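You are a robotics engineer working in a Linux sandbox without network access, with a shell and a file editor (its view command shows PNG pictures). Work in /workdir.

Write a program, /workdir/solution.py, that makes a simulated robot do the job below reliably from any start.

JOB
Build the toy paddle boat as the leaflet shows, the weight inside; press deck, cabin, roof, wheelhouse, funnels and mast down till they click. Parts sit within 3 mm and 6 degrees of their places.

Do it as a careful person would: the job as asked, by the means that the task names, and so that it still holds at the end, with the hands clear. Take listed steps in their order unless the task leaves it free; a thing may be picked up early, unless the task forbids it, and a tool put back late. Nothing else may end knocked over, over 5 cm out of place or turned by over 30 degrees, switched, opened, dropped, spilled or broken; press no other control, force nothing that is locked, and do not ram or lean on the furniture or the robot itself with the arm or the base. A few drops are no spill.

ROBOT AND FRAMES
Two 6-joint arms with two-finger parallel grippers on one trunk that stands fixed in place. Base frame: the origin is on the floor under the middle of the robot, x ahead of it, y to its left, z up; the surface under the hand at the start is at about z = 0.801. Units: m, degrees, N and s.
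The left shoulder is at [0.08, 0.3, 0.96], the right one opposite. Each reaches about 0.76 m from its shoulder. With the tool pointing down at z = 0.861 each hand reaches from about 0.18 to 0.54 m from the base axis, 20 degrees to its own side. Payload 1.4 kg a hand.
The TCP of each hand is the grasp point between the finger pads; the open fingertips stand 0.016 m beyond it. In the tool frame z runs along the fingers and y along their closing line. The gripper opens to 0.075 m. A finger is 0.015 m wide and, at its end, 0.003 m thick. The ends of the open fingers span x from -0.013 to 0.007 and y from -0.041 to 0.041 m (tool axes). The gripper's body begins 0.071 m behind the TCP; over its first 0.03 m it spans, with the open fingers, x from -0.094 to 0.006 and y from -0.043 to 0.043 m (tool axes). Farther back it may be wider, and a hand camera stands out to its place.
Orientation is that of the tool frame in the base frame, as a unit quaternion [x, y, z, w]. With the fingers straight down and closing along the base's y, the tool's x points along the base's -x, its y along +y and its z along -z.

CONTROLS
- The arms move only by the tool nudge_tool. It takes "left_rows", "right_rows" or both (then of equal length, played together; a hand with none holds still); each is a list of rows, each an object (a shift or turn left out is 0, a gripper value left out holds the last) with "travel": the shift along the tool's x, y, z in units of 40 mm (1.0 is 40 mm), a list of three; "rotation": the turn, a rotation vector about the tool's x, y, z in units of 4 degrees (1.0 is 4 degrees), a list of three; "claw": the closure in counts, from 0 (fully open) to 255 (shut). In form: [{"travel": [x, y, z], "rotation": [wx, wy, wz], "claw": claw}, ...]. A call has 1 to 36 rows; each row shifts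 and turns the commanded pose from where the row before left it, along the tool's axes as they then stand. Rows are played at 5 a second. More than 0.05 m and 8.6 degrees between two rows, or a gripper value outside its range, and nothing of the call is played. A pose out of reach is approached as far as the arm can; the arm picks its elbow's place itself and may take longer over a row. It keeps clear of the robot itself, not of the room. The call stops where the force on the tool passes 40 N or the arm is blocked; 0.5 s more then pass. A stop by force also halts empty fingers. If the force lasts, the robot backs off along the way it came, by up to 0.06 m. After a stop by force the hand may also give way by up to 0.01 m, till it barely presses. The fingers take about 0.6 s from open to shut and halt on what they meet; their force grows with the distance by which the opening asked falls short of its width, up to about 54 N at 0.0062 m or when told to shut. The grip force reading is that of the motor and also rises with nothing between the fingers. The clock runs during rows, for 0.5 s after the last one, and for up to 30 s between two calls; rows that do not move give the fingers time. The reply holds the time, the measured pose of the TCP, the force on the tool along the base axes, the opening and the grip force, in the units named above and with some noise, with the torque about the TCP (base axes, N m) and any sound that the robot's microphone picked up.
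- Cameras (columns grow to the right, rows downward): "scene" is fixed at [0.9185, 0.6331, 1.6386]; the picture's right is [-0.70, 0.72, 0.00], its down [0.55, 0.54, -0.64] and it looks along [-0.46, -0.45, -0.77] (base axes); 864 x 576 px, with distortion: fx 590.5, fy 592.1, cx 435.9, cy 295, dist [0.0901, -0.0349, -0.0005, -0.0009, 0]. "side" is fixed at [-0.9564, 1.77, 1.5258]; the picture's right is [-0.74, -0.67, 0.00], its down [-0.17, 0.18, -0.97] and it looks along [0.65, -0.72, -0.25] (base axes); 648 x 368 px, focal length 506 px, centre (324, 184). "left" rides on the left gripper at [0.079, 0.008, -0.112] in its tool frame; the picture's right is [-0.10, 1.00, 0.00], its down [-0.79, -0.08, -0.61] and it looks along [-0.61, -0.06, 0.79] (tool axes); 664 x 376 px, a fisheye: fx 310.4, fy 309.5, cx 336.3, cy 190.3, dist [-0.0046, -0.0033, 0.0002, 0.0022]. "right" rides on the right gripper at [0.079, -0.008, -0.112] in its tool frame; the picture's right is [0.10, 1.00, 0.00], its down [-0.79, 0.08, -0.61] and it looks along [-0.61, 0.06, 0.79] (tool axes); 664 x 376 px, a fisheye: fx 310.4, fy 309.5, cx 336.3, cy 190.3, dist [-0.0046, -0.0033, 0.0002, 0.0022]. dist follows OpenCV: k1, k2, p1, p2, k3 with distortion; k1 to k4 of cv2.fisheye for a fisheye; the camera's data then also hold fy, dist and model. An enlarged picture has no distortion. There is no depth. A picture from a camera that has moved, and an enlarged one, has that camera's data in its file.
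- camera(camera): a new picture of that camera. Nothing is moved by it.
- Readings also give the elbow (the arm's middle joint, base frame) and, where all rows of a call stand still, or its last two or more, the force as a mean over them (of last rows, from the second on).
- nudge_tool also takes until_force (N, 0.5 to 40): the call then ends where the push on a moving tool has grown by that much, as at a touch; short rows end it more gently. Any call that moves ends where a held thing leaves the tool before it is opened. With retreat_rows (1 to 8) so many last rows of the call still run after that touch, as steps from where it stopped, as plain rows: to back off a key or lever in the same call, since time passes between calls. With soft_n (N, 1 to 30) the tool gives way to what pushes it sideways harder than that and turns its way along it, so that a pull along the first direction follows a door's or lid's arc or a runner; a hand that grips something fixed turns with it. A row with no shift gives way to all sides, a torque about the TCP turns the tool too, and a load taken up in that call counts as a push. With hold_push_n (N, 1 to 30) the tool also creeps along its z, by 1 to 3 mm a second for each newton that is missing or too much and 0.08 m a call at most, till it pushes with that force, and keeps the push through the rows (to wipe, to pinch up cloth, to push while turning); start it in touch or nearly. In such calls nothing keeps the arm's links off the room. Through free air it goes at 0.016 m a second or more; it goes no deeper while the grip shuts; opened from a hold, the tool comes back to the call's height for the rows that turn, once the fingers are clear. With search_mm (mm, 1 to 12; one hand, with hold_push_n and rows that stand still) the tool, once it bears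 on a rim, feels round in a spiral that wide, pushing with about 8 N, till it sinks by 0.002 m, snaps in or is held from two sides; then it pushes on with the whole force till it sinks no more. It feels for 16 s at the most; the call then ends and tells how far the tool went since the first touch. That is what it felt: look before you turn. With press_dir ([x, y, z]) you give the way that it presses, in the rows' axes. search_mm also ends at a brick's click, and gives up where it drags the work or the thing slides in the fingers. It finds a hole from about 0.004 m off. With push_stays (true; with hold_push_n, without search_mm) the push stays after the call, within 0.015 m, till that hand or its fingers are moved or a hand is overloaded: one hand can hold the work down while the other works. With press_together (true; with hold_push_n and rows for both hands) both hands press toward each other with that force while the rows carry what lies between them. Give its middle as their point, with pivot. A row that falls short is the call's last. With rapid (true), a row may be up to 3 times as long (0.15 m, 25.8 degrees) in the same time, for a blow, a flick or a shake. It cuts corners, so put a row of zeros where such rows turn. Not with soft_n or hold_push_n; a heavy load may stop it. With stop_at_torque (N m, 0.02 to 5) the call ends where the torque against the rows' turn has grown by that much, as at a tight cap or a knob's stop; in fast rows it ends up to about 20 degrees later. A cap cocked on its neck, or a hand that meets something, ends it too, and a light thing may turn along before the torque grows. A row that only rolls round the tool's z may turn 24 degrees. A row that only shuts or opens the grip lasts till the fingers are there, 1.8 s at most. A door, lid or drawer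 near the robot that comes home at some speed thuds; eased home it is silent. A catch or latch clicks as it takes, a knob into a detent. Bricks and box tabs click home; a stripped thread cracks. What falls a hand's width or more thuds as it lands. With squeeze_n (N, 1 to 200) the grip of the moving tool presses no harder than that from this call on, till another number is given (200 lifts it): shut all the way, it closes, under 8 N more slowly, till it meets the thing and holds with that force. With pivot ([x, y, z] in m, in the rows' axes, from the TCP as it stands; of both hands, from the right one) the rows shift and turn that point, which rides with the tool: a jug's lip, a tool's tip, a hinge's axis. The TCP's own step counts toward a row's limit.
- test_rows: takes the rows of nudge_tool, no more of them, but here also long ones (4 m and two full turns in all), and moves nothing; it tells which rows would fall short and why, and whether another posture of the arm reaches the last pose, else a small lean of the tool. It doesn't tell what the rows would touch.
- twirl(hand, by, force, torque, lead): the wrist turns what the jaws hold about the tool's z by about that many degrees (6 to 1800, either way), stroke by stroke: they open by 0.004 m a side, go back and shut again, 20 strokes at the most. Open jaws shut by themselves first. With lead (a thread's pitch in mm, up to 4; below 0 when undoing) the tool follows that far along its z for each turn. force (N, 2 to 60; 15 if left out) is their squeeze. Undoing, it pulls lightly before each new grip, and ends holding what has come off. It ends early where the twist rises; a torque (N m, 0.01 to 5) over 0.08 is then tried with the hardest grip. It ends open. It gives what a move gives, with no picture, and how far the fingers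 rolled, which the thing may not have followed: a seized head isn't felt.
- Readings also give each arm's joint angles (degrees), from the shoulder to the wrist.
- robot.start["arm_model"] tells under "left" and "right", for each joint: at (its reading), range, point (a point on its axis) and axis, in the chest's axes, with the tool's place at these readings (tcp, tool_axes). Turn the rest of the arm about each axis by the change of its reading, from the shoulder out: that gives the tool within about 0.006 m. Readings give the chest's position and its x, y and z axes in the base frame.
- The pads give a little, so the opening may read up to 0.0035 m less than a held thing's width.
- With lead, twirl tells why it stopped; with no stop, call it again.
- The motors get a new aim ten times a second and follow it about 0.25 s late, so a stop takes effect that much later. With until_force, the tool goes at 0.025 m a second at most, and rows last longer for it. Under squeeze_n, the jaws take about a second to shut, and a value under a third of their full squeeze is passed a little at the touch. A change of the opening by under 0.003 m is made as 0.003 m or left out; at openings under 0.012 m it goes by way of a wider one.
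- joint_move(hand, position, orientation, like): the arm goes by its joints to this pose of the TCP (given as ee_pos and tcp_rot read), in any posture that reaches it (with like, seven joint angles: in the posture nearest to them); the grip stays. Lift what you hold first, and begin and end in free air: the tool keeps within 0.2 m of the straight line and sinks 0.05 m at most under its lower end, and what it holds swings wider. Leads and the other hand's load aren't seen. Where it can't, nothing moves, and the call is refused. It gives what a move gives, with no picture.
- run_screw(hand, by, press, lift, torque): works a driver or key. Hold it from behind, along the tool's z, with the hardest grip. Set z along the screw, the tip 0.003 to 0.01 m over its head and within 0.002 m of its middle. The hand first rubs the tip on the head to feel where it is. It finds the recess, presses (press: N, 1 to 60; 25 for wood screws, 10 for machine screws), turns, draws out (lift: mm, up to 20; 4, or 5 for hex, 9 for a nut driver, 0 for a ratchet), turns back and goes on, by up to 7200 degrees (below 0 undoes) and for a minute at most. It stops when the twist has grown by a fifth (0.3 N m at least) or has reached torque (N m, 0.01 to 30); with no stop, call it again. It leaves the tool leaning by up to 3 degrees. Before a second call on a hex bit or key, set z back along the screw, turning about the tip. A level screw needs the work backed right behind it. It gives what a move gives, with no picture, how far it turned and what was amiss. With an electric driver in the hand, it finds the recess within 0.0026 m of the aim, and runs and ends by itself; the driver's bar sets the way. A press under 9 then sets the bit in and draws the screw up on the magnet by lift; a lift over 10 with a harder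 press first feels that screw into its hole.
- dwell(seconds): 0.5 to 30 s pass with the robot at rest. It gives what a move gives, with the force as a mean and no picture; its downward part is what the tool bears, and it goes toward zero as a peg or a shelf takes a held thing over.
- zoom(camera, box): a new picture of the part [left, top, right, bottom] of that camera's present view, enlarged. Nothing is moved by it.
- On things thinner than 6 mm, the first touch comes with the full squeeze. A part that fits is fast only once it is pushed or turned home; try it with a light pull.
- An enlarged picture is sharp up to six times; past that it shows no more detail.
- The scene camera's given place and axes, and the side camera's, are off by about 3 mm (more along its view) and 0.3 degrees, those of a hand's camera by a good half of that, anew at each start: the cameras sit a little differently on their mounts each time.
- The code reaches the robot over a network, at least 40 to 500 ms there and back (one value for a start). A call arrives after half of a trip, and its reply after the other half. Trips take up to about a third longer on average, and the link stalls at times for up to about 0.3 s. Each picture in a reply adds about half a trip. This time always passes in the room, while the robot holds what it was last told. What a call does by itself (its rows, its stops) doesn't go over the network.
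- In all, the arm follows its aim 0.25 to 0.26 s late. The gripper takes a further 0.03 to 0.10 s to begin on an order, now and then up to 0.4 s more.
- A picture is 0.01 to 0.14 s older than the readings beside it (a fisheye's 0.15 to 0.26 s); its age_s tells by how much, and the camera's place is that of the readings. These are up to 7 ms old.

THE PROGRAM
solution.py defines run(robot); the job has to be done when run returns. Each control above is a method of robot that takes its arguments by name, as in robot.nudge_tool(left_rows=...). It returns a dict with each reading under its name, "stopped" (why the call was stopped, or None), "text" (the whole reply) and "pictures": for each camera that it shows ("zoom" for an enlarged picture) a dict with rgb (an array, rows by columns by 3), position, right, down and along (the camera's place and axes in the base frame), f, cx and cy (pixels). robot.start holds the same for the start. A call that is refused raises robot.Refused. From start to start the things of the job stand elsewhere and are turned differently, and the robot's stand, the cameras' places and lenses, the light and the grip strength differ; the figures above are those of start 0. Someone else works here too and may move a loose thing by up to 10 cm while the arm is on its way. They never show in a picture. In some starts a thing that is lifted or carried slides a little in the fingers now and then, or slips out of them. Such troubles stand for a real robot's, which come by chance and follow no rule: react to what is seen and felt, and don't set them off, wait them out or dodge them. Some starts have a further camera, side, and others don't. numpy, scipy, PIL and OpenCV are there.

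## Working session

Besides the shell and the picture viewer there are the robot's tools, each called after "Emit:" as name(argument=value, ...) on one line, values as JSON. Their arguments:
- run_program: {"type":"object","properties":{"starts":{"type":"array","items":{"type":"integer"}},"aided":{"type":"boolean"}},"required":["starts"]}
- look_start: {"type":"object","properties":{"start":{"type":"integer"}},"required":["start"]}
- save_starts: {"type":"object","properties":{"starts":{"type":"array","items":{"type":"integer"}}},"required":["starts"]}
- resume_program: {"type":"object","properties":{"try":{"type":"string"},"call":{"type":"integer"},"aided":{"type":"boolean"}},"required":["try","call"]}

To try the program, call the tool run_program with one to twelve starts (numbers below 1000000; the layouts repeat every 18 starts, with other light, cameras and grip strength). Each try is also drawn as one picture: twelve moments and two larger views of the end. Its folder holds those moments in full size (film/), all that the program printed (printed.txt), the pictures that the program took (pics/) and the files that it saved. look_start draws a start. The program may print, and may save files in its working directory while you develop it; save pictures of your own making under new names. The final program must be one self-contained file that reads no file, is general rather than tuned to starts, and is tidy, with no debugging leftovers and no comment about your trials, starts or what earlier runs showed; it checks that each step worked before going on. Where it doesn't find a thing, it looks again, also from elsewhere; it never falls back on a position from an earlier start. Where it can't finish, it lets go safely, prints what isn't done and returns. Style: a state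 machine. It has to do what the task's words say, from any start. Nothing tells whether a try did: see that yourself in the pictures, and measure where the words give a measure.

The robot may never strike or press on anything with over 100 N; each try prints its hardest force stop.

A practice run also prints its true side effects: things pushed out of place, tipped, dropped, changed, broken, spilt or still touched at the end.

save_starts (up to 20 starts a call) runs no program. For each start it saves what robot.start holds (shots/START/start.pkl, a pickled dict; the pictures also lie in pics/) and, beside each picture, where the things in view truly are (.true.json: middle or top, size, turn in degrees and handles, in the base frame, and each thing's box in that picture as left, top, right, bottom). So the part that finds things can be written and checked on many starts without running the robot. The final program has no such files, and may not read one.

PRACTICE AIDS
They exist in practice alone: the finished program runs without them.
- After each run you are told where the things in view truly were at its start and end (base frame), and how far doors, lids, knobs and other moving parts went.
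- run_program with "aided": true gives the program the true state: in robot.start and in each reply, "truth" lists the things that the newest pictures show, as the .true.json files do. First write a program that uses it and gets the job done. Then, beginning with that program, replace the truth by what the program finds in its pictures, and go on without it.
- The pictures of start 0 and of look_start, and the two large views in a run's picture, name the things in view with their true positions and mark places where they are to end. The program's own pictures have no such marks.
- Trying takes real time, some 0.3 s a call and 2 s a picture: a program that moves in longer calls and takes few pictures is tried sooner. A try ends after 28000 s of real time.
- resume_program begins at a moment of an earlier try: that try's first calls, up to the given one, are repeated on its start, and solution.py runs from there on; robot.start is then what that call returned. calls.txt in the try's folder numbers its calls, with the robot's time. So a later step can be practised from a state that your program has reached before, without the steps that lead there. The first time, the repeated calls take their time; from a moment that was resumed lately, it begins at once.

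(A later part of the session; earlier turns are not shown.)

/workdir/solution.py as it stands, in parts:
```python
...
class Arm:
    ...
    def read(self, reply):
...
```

View /workdir/runs/032_start126/film.png

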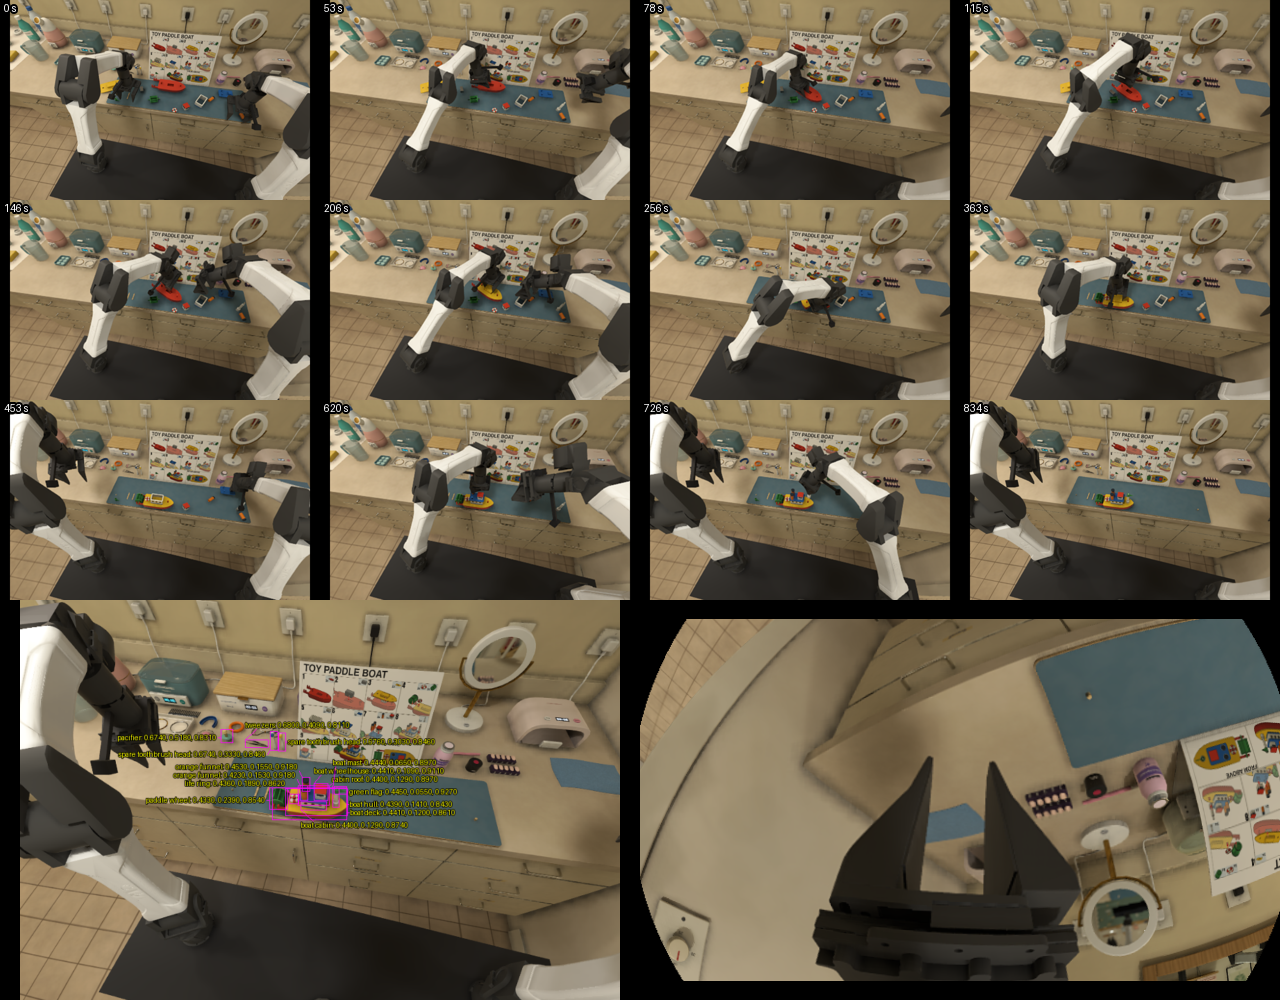

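Emit:
run_program(starts=[138,139,140,141,142,143])

```text
start 138: the program ran to its end; ended at 725 s after 437 calls; force stops 0; side effects: none; picture: runs/033_start138/film.png
truly, at the start (base frame, m): boat hull middle [0.406, -0.041, 0.835], turned -91.0 degrees; metal weight middle [0.302, 0.04, 0.819], turned 164.0 degrees; paddle wheel middle [0.32, 0.28, 0.829], turned -26.0 degrees; green flag middle [0.323, 0.386, 0.816], turned 17.0 degrees; life ring middle [0.479, 0.077, 0.813], turned -95.0 degrees; boat deck middle [0.462, 0.237, 0.817], turned -91.0 degrees; boat cabin middle [0.464, -0.242, 0.825], turned -177.0 degrees; cabin roof middle [0.455, -0.404, 0.822], turned 126.0 degrees; boat wheelhouse middle [0.29, -0.256, 0.823], turned 178.0 degrees; orange funnel middle [0.283, -0.328, 0.817], turned 63.0 degrees; orange funnel middle [0.385, -0.335, 0.817], turned 42.0 degrees; boat mast middle [0.354, -0.412, 0.848], turned -91.0 degrees; dabber dish middle [0.573, -0.343, 0.89], slid to -0.0 (shut 0.0, open 0.004); polish remover dabber middle [0.573, -0.343, 0.841], turned -91.0 degrees; spare toothbrush head middle [0.576, 0.242, 0.838], turned -91.0 degrees; spare toothbrush head middle [0.576, 0.212, 0.838], turned -91.0 degrees
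truly, at the end (base frame, m): boat hull middle [0.403, -0.042, 0.835], turned -90.0 degrees; metal weight middle [0.403, -0.054, 0.843], turned -90.0 degrees; paddle wheel middle [0.403, 0.055, 0.846], turned -90.0 degrees; green flag middle [0.404, -0.129, 0.919], turned -89.0 degrees; life ring middle [0.403, 0.007, 0.854], turned 95.0 degrees; boat deck middle [0.403, -0.063, 0.853], turned -90.0 degrees; boat cabin middle [0.403, -0.054, 0.866], turned -90.0 degrees; cabin roof middle [0.403, -0.054, 0.889], turned -90.0 degrees; boat wheelhouse middle [0.403, -0.074, 0.903], turned -90.0 degrees; orange funnel middle [0.388, -0.029, 0.91], turned 163.0 degrees; orange funnel middle [0.418, -0.029, 0.91], turned -62.0 degrees; boat mast middle [0.403, -0.118, 0.889], turned -88.0 degrees; dabber dish middle [0.573, -0.343, 0.89], slid to -0.0 (shut 0.0, open 0.004); gel pot lid middle [0.57, -0.453, 0.827], turned -91.0 degrees; polish remover dabber middle [0.573, -0.343, 0.841], turned -91.0 degrees; gel polish pot middle [0.57, -0.453, 0.811], turned -91.0 degrees
truly, parts that move: dabber dish slides from 0 (shut) to 4 (open) mm: -0 at the start, -0 to -0 on the way, -0 at the end; nail care drawer slides from 0 (shut) to 425 (open) mm: 0 at the start, 0 to 0 on the way, 0 at the end; makeup drawer slides from 0 (shut) to 425 (open) mm: 0 at the start, 0 to 0 on the way, 0 at the end; roller set switch turns from -11 (shut) to 11 (open) degrees: -11 at the start, -11 to -11 on the way, -11 at the end
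The boat is built.

start 139: the program ran to its end; ended at 645 s after 434 calls; force stops 0; side effects: none; picture: runs/033_start139/film.png
truly, at the start (base frame, m): boat hull middle [0.41, -0.021, 0.826], turned -89.0 degrees; metal weight middle [0.436, 0.391, 0.809], turned -156.0 degrees; paddle wheel middle [0.321, 0.186, 0.82], turned 29.0 degrees; green flag middle [0.438, 0.128, 0.807], turned 156.0 degrees; life ring middle [0.483, 0.08, 0.803], turned 154.0 degrees; boat deck middle [0.455, 0.259, 0.808], turned -89.0 degrees; boat cabin middle [0.452, -0.236, 0.815], turned 17.0 degrees; cabin roof middle [0.495, -0.385, 0.812], turned -81.0 degrees; boat wheelhouse middle [0.315, 0.002, 0.813], turned -9.0 degrees; orange funnel middle [0.333, -0.107, 0.807], turned -83.0 degrees; orange funnel middle [0.319, -0.343, 0.807], turned -125.0 degrees; boat mast middle [0.372, -0.393, 0.839], turned -89.0 degrees; boat work board middle [0.405, -0.023, 0.799], turned -89.0 degrees; spare toothbrush head middle [0.566, 0.28, 0.828], turned -89.0 degrees; spare toothbrush head middle [0.566, 0.25, 0.828], turned -89.0 degrees; tweezers middle [0.574, 0.356, 0.793], turned -9.0 degrees
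truly, at the end (base frame, m): boat hull middle [0.401, -0.086, 0.826], turned -88.0 degrees; metal weight middle [0.402, -0.098, 0.833], turned -88.0 degrees; paddle wheel middle [0.398, 0.012, 0.836], turned -88.0 degrees; green flag middle [0.403, -0.172, 0.91], turned -90.0 degrees; life ring middle [0.4, -0.037, 0.844], turned -81.0 degrees; boat deck middle [0.402, -0.107, 0.844], turned -89.0 degrees; boat cabin middle [0.402, -0.098, 0.856], turned 92.0 degrees; cabin roof middle [0.402, -0.098, 0.879], turned -89.0 degrees; boat wheelhouse middle [0.402, -0.118, 0.893], turned 2.0 degrees; orange funnel middle [0.386, -0.073, 0.9], turned -178.0 degrees; orange funnel middle [0.416, -0.073, 0.9], turned 166.0 degrees; boat mast middle [0.403, -0.162, 0.88], turned -100.0 degrees; dabber dish middle [0.586, -0.305, 0.88], slid to -0.0 (shut 0.0, open 0.004); gel pot lid middle [0.588, -0.414, 0.817], turned -89.0 degrees; first false fingernail middle [0.589, -0.482, 0.81], turned -89.0 degrees; second false fingernail middle [0.59, -0.498, 0.81], turned -89.0 degrees
truly, parts that move: dabber dish slides from 0 (shut) to 4 (open) mm: -0 at the start, -0 to -0 on the way, -0 at the end; nail care drawer slides from 0 (shut) to 425 (open) mm: 0 at the start, 0 to 0 on the way, 0 at the end
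The boat is built.

start 140: the program ran to its end; ended at 641 s after 431 calls; force stops 0; side effects: none; picture: runs/033_start140/film.png
truly, at the start (base frame, m): boat hull middle [0.399, 0.024, 0.829], turned -88.0 degrees; metal weight middle [0.309, 0.087, 0.812], turned 156.0 degrees; paddle wheel middle [0.302, 0.269, 0.823], turned 67.0 degrees; green flag middle [0.307, 0.161, 0.81], turned 38.0 degrees; life ring middle [0.304, 0.44, 0.806], turned -166.0 degrees; boat deck middle [0.444, 0.373, 0.811], turned 92.0 degrees; boat cabin middle [0.331, -0.145, 0.818], turned 158.0 degrees; cabin roof middle [0.44, -0.257, 0.815], turned -120.0 degrees; boat wheelhouse middle [0.306, -0.259, 0.816], turned 32.0 degrees; orange funnel middle [0.28, 0.035, 0.81], turned 165.0 degrees; orange funnel middle [0.345, -0.311, 0.81], turned 153.0 degrees; boat mast middle [0.369, -0.349, 0.842], turned -88.0 degrees; boat work board middle [0.394, 0.022, 0.802], turned -88.0 degrees; dabber dish middle [0.581, -0.255, 0.883], slid to -0.0 (shut 0.0, open 0.004); boat leaflet middle [0.612, 0.031, 0.926], turned -88.0 degrees; spare toothbrush head middle [0.549, 0.299, 0.831], turned -88.0 degrees
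truly, at the end (base frame, m): boat hull middle [0.395, 0.02, 0.829], turned -88.0 degrees; metal weight middle [0.396, 0.008, 0.836], turned 92.0 degrees; paddle wheel middle [0.391, 0.118, 0.839], turned 92.0 degrees; green flag middle [0.398, -0.066, 0.913], turned -88.0 degrees; life ring middle [0.393, 0.069, 0.847], turned 22.0 degrees; boat deck middle [0.396, -0.001, 0.847], turned -88.0 degrees; boat cabin middle [0.395, 0.008, 0.859], turned -88.0 degrees; cabin roof middle [0.395, 0.008, 0.882], turned -88.0 degrees; boat wheelhouse middle [0.396, -0.012, 0.896], turned 92.0 degrees; orange funnel middle [0.38, 0.033, 0.903], turned 164.0 degrees; orange funnel middle [0.41, 0.034, 0.903], turned 161.0 degrees; boat mast middle [0.397, -0.056, 0.883], turned -86.0 degrees; pacifier middle [0.55, 0.514, 0.816], turned -88.0 degrees; spare toothbrush head middle [0.548, 0.329, 0.831], turned -88.0 degrees; tweezers middle [0.555, 0.405, 0.796], turned -8.0 degrees; spare toothbrush head middle [0.549, 0.299, 0.831], turned -88.0 degrees
truly, parts that move: dabber dish slides from 0 (shut) to 4 (open) mm: -0 at the start, -0 to -0 on the way, -0 at the end; nail care drawer slides from 0 (shut) to 425 (open) mm: 0 at the start, 0 to 0 on the way, 0 at the end; makeup drawer slides from 0 (shut) to 425 (open) mm: 0 at the start, 0 to 0 on the way, 0 at the end
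The boat is built.

start 141: the program ran to its end; ended at 767 s after 480 calls; force stops 0; side effects: none; picture: runs/033_start141/film.png
truly, at the start (base frame, m): boat hull middle [0.491, -0.03, 0.834], turned 124.0 degrees; metal weight middle [0.599, 0.355, 0.818], turned -18.0 degrees; paddle wheel middle [0.456, 0.29, 0.829], turned -52.0 degrees; green flag middle [0.471, 0.362, 0.815], turned -39.0 degrees; life ring middle [0.469, 0.177, 0.812], turned -139.0 degrees; boat deck middle [0.568, 0.238, 0.816], turned -96.0 degrees; boat cabin middle [0.5, -0.248, 0.824], turned 83.0 degrees; cabin roof middle [0.478, -0.456, 0.821], turned 143.0 degrees; boat wheelhouse middle [0.363, -0.214, 0.822], turned 163.0 degrees; orange funnel middle [0.368, -0.414, 0.816], turned -59.0 degrees; orange funnel middle [0.377, -0.315, 0.816], turned 23.0 degrees; boat mast middle [0.408, -0.401, 0.847], turned -96.0 degrees; dabber dish middle [0.636, -0.326, 0.889], slid to -0.0 (shut 0.0, open 0.004); polish remover dabber middle [0.636, -0.326, 0.84], turned -96.0 degrees; gel pot lid middle [0.625, -0.435, 0.826], turned -96.0 degrees; gel polish pot middle [0.625, -0.435, 0.81], turned -96.0 degrees
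truly, at the end (base frame, m): boat hull middle [0.412, -0.046, 0.834], turned 84.0 degrees; metal weight middle [0.413, -0.034, 0.842], turned -96.0 degrees; paddle wheel middle [0.401, -0.143, 0.845], turned -96.0 degrees; green flag middle [0.42, 0.04, 0.918], turned 84.0 degrees; life ring middle [0.407, -0.094, 0.853], turned 105.0 degrees; boat deck middle [0.414, -0.025, 0.852], turned 84.0 degrees; boat cabin middle [0.413, -0.034, 0.865], turned 84.0 degrees; cabin roof middle [0.413, -0.034, 0.888], turned 84.0 degrees; boat wheelhouse middle [0.415, -0.014, 0.902], turned 174.0 degrees; orange funnel middle [0.425, -0.06, 0.909], turned -21.0 degrees; orange funnel middle [0.395, -0.057, 0.909], turned 52.0 degrees; boat mast middle [0.419, 0.03, 0.888], turned 97.0 degrees; dabber dish middle [0.636, -0.326, 0.889], slid to -0.0 (shut 0.0, open 0.004); gel pot lid middle [0.625, -0.435, 0.826], turned -96.0 degrees; first false fingernail middle [0.618, -0.503, 0.819], turned -96.0 degrees; second false fingernail middle [0.617, -0.519, 0.819], turned -96.0 degrees
truly, parts that move: dabber dish slides from 0 (shut) to 4 (open) mm: -0 at the start, -0 to -0 on the way, -0 at the end; nail care drawer slides from 0 (shut) to 425 (open) mm: 0 at the start, 0 to 0 on the way, 0 at the end; makeup drawer slides from 0 (shut) to 425 (open) mm: 0 at the start, 0 to 0 on the way, 0 at the end
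The boat is built.

start 142: the program ran to its end; ended at 549 s after 394 calls; force stops 0; side effects: none; picture: runs/033_start142/film.png
truly, at the start (base frame, m): boat hull middle [0.391, 0.082, 0.84], turned -101.0 degrees; metal weight middle [0.292, 0.145, 0.823], turned -55.0 degrees; paddle wheel middle [0.328, 0.32, 0.834], turned -89.0 degrees; green flag middle [0.322, 0.451, 0.821], turned -3.0 degrees; life ring middle [0.265, 0.235, 0.817], turned -15.0 degrees; boat deck middle [0.428, 0.314, 0.822], turned -89.0 degrees; boat cabin middle [0.352, -0.181, 0.829], turned -167.0 degrees; cabin roof middle [0.452, -0.242, 0.826], turned -170.0 degrees; boat wheelhouse middle [0.354, -0.109, 0.827], turned 113.0 degrees; orange funnel middle [0.418, -0.059, 0.822], turned 163.0 degrees; orange funnel middle [0.285, -0.179, 0.822], turned 0.0 degrees; boat mast middle [0.345, -0.339, 0.853], turned -89.0 degrees; spare toothbrush head middle [0.539, 0.305, 0.842], turned -89.0 degrees; spare toothbrush head middle [0.539, 0.335, 0.842], turned -89.0 degrees; dabber dish middle [0.559, -0.25, 0.894], slid to -0.0 (shut 0.0, open 0.004); polish remover dabber middle [0.559, -0.25, 0.846], turned -89.0 degrees
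truly, at the end (base frame, m): boat hull middle [0.39, 0.076, 0.84], turned -101.0 degrees; metal weight middle [0.388, 0.064, 0.847], turned -101.0 degrees; paddle wheel middle [0.409, 0.172, 0.85], turned 79.0 degrees; green flag middle [0.373, -0.008, 0.924], turned -101.0 degrees; life ring middle [0.4, 0.123, 0.858], turned -34.0 degrees; boat deck middle [0.386, 0.055, 0.858], turned -101.0 degrees; boat cabin middle [0.388, 0.064, 0.87], turned -101.0 degrees; cabin roof middle [0.388, 0.064, 0.893], turned -101.0 degrees; boat wheelhouse middle [0.384, 0.044, 0.908], turned 168.0 degrees; orange funnel middle [0.378, 0.091, 0.915], turned 171.0 degrees; orange funnel middle [0.408, 0.086, 0.915], turned 90.0 degrees; boat mast middle [0.375, 0.001, 0.894], turned -84.0 degrees; spare toothbrush head middle [0.539, 0.335, 0.842], turned -89.0 degrees; pacifier middle [0.545, 0.52, 0.827], turned -89.0 degrees; second false fingernail middle [0.563, -0.444, 0.824], turned -89.0 degrees; third false fingernail middle [0.563, -0.46, 0.824], turned -89.0 degrees
truly, parts that move: dabber dish slides from 0 (shut) to 4 (open) mm: -0 at the start, -0 to -0 on the way, -0 at the end; nail care drawer slides from 0 (shut) to 425 (open) mm: 0 at the start, 0 to 0 on the way, 0 at the end
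The boat is built.

start 143: the program ran to its end; ended at 654 s after 425 calls; force stops 0; side effects: none; picture: runs/033_start143/film.png
truly, at the start (base frame, m): boat hull middle [0.435, -0.136, 0.841], turned -112.0 degrees; metal weight middle [0.504, 0.317, 0.815], turned -172.0 degrees; paddle wheel middle [0.424, 0.239, 0.835], turned -110.0 degrees; green flag middle [0.376, 0.181, 0.822], turned -97.0 degrees; life ring middle [0.541, -0.107, 0.818], turned -96.0 degrees; boat deck middle [0.542, 0.137, 0.823], turned -96.0 degrees; boat cabin middle [0.443, -0.385, 0.83], turned -77.0 degrees; cabin roof middle [0.464, -0.526, 0.827], turned 92.0 degrees; boat wheelhouse middle [0.361, -0.421, 0.828], turned 141.0 degrees; orange funnel middle [0.344, -0.278, 0.823], turned 105.0 degrees; orange funnel middle [0.565, -0.527, 0.815], turned 131.0 degrees; boat mast middle [0.378, -0.5, 0.854], turned -96.0 degrees; pacifier middle [0.684, 0.327, 0.828], turned -96.0 degrees; tweezers middle [0.672, 0.218, 0.808], turned -16.0 degrees; spare toothbrush head middle [0.654, 0.144, 0.843], turned -96.0 degrees; makeup drawer middle [0.609, 0.263, 0.664], slid to 0.0 (shut 0.0, open 0.425)
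truly, at the end (base frame, m): boat hull middle [0.429, -0.137, 0.841], turned -112.0 degrees; metal weight middle [0.425, -0.147, 0.848], turned 67.0 degrees; paddle wheel middle [0.466, -0.046, 0.851], turned -112.0 degrees; green flag middle [0.397, -0.216, 0.925], turned -112.0 degrees; life ring middle [0.448, -0.091, 0.859], turned -90.0 degrees; boat deck middle [0.421, -0.156, 0.859], turned -112.0 degrees; boat cabin middle [0.425, -0.148, 0.872], turned 68.0 degrees; cabin roof middle [0.425, -0.148, 0.895], turned -112.0 degrees; boat wheelhouse middle [0.417, -0.166, 0.909], turned 67.0 degrees; orange funnel middle [0.448, -0.13, 0.916], turned 145.0 degrees; orange funnel middle [0.42, -0.119, 0.916], turned 64.0 degrees; boat mast middle [0.4, -0.207, 0.895], turned -118.0 degrees; dabber dish middle [0.602, -0.439, 0.896], slid to -0.0 (shut 0.0, open 0.004); polish remover dabber middle [0.602, -0.439, 0.847], turned -96.0 degrees; gel pot lid middle [0.59, -0.548, 0.832], turned -96.0 degrees; gel polish pot middle [0.59, -0.548, 0.816], turned -96.0 degrees
truly, parts that move: makeup drawer slides from 0 (shut) to 425 (open) mm: 0 at the start, 0 to 0 on the way, 0 at the end; dabber dish slides from 0 (shut) to 4 (open) mm: -0 at the start, -0 to -0 on the way, -0 at the end; nail care drawer slides from 0 (shut) to 425 (open) mm: 0 at the start, 0 to 0 on the way, 0 at the end; roller set switch turns from -11 (shut) to 11 (open) degrees: -11 at the start, -11 to -11 on the way, -11 at the end
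The boat is built.
```

```bash
cd /workdir && python - <<'E'
s=open('dev/final.py').read()
new='''138:"403 -42 835 -90 403 -54 843 -90 403 55 846 -90 404 -129 919 -89 403 7 854 95 403 -63 853 -90 403 -54 866 -90 403 -54 889 -90 403 -74 903 -90 388 -29 910 163 418 -29 910 -62 403 -118 889 -88",
139:"401 -86 826 -88 402 -98 833 -88 398 12 836 -88 403 -172 910 -90 400 -37 844 -81 402 -107 844 -89 402 -98 856 92 402 -98 879 -89 402 -118 893 2 386 -73 900 -178 416 -73 900 166 403 -162 880 -100",
140:"395 20 829 -88 396 8 836 92 391 118 839 92 398 -66 913 -88 393 69 847 22 396 -1 847 -88 395 8 859 -88 395 8 882 -88 396 -12 896 92 380 33 903 164 410 34 903 161 397 -56 883 -86",
141:"412 -46 834 84 413 -34 842 -96 401 -143 845 -96 420 40 918 84 407 -94 853 105 414 -25 852 84 413 -34 865 84 413 -34 888 84 415 -14 902 174 425 -60 909 -21 395 -57 909 52 419 30 888 97",
142:"390 76 840 -101 388 64 847 -101 409 172 850 79 373 -8 924 -101 400 123 858 -34 386 55 858 -101 388 64 870 -101 388 64 893 -101 384 44 908 168 378 91 915 171 408 86 915 90 375 1 894 -84",
143:"429 -137 841 -112 425 -147 848 67 466 -46 851 -112 397 -216 925 -112 448 -91 859 -90 421 -156 859 -112 425 -148 872 68 425 -148 895 -112 417 -166 909 67 448 -130 916 145 420 -119 916 64 400 -207 895 -118",
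}
'''
s=s.replace('",\n}\n','",\n'+new,1)
open('dev/final.py','w').write(s)
E
timeout 200 python dev/final.py | grep "^13[89]\|^14"; md5sum solution.py
for s in 126 133 137; do echo == $s; grep -n -i "left the tool" runs/032_start$s/calls.txt | cut -c1-200; done; head -3 runs/032_start126/calls.txt | cut -c1-200; ls runs/032_start126/pics | head -5; sed -n 1,25p solution.py; grep -n "#" solution.py | grep -v "# ----" | cut -c1-150
```

```text
138 worst flag 1.4 mm; flag 1 deg
139 worst funnel 1.2 mm; flag 2 deg
140 worst funnel 1.2 mm; hull 0 deg
141 worst flag 1.1 mm; hull 0 deg
142 worst ring 1.4 mm; wheelhouse 1 deg
143 worst weight 1.3 mm; weight 1 deg
138 320005 median 1.2, 99% 2.1, max 2.6
139 65908 median 0.6, 99% 1.3, max 1.6
140 135086 median 0.9, 99% 2.0, max 2.3
141 87201 median 1.2, 99% 2.2, max 2.7
142 104226 median 0.6, 99% 1.6, max 2.1
143 59603 median 0.6, 99% 1.3, max 1.7
b3d6d09e4be24f672584fbfc9c78773a  solution.py
== 126
== 133
== 137
1 1.7 s nudge_tool
2 4.0 s nudge_tool
3 5.8 s nudge_tool
000_left.json
000_left.png
000_right.json
000_right.png
000_scene.json
"""Builds the toy paddle boat.

The parts are found by fitting their models to pictures from the two hand cameras. The same fits tell how far each hand
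is from where its joints say it is. One hand carries a part while the other watches it meet its seat. The state machine
at the end of this file works through the leaflet's steps, and checks each one before it goes on.
"""

import itertools
import math
from dataclasses import dataclass
from enum import Enum, auto
from functools import cache, cached_property

import cv2
import numpy as np
from scipy.spatial import ConvexHull, Delaunay
from scipy.spatial.transform import Rotation

cv2.setNumThreads(1)

# ----------------------------------------------------------------------------
# Poses: 4 x 4 matrices, lengths in metres
# ----------------------------------------------------------------------------

MM = 0.001
22:# Poses: 4 x 4 matrices, lengths in metres
112:# Arm kinematics. Joints: yaw, shoulder, elbow, wrist pitch, wrist yaw, roll
206:# Meshes. A solid is a list of (triangle, paint), in millimetres
397:# The kit. A part stands on z = 0 with x towards the bow, as it does on the boat
519:# The work place, in the axes of the board's top: x to the back, y to the left
556:# The hand, in tool axes
581:# Colours. A tint is the logarithm of red and of blue over green, with the picture balanced on the mat
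587:# Paint, palest tint, deepest tint, how far a tint may lie off the line between them, range of brightness
663:# Frames, what is believed about them, and camera views
816:# Fitting the edges of the models to pictures
965:# What each kind of part is like, how it can be held and where it belongs
968:# Places on the pad that may bear on a part: x and z in tool axes, in millimetres, and the cost of using them
987:    paints: list  # by which it is spotted
988:    ups: list  # its directions that may point up when it lies loose
989:    folds: int = 1  # its symmetry about z
991:    depth: float = 0.0  # how far it slides onto its seat
992:    drop: float = 0.0  # how far above the seat it may be let go
993:    twist: float = 0.0  # how far it may be worked to and fro
995:    flips: bool = False  # it is the same upside down
996:    lookalike: tuple = ()  # a turn, in degrees, after which it looks nearly but not quite the same
1071:# The leaflet's steps in their order: the kind of part, the step that it sits on, and its seat there in millimetres
1121:# Finding the board and the parts
1313:# An arm: its readings, and where its hand and camera truly are
1321:# Balls that enclose the hand: middle in tool axes and radius, in millimetres
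1445:# What the robot knows of its work place
1448:# How well a picture has to bear out a part, from 0 to 1
1450:# How far a part may move between two pictures: on the board, and on its seat or in a hand
1613:# Planning: free room, routes, viewpoints and grips
1617:WIDENING = np.array([0.15, 0.15, 0.05])  # how fast a route has to gain free room on leaving its ends
1769:# The room that may be left between an open finger and its part, and how deep a plan may let a fingertip touch
2010:# Moving the arms and taking pictures
2014:SQUEEZE, PUSHES = 40, (9, 15, 20, 25, 30, 34)  # newtons
2228:# The state machine
```

View /workdir/runs/033_start139/film.png

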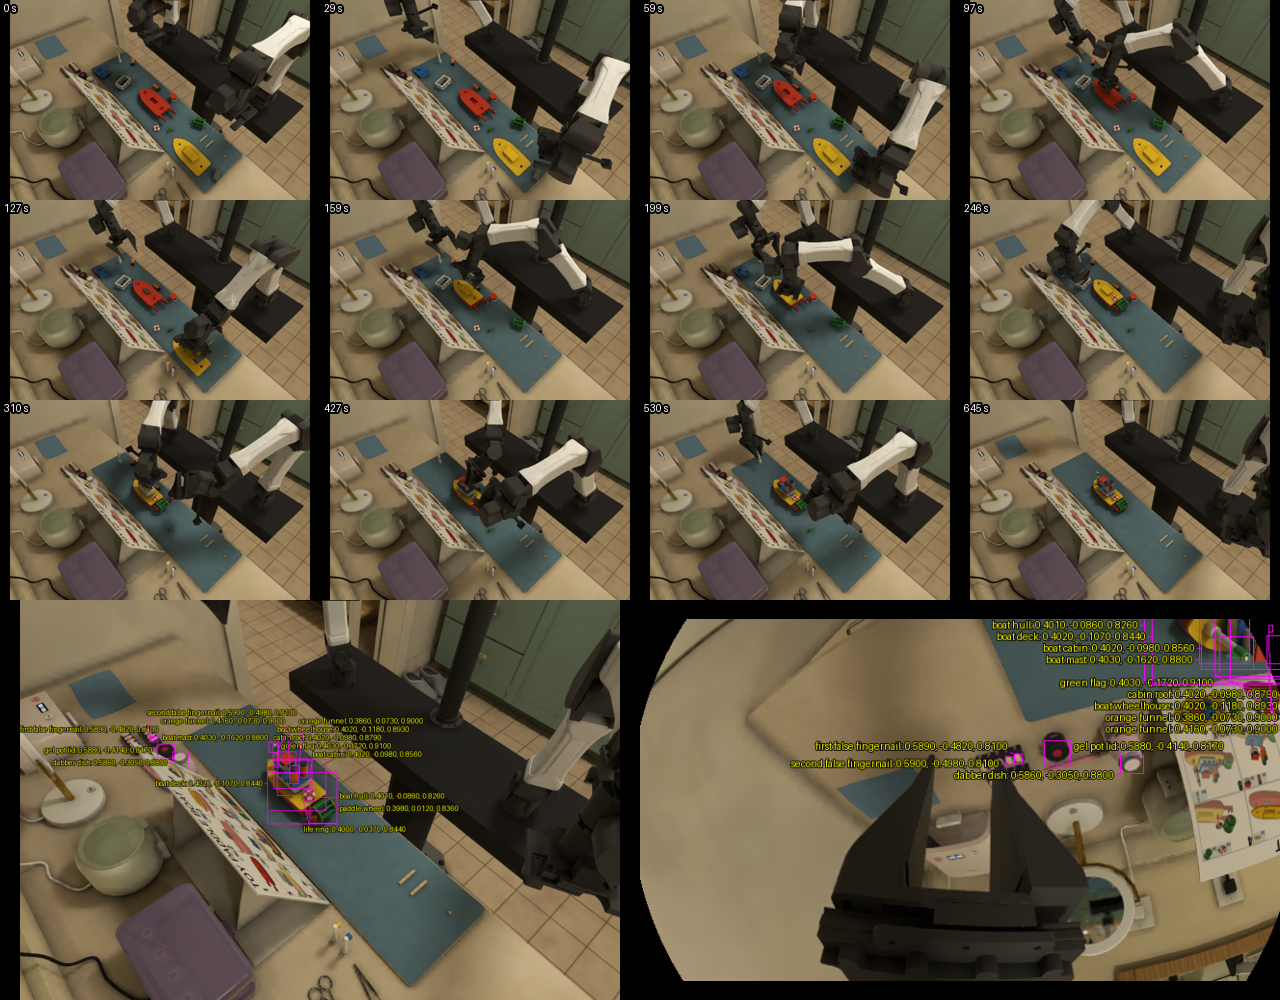

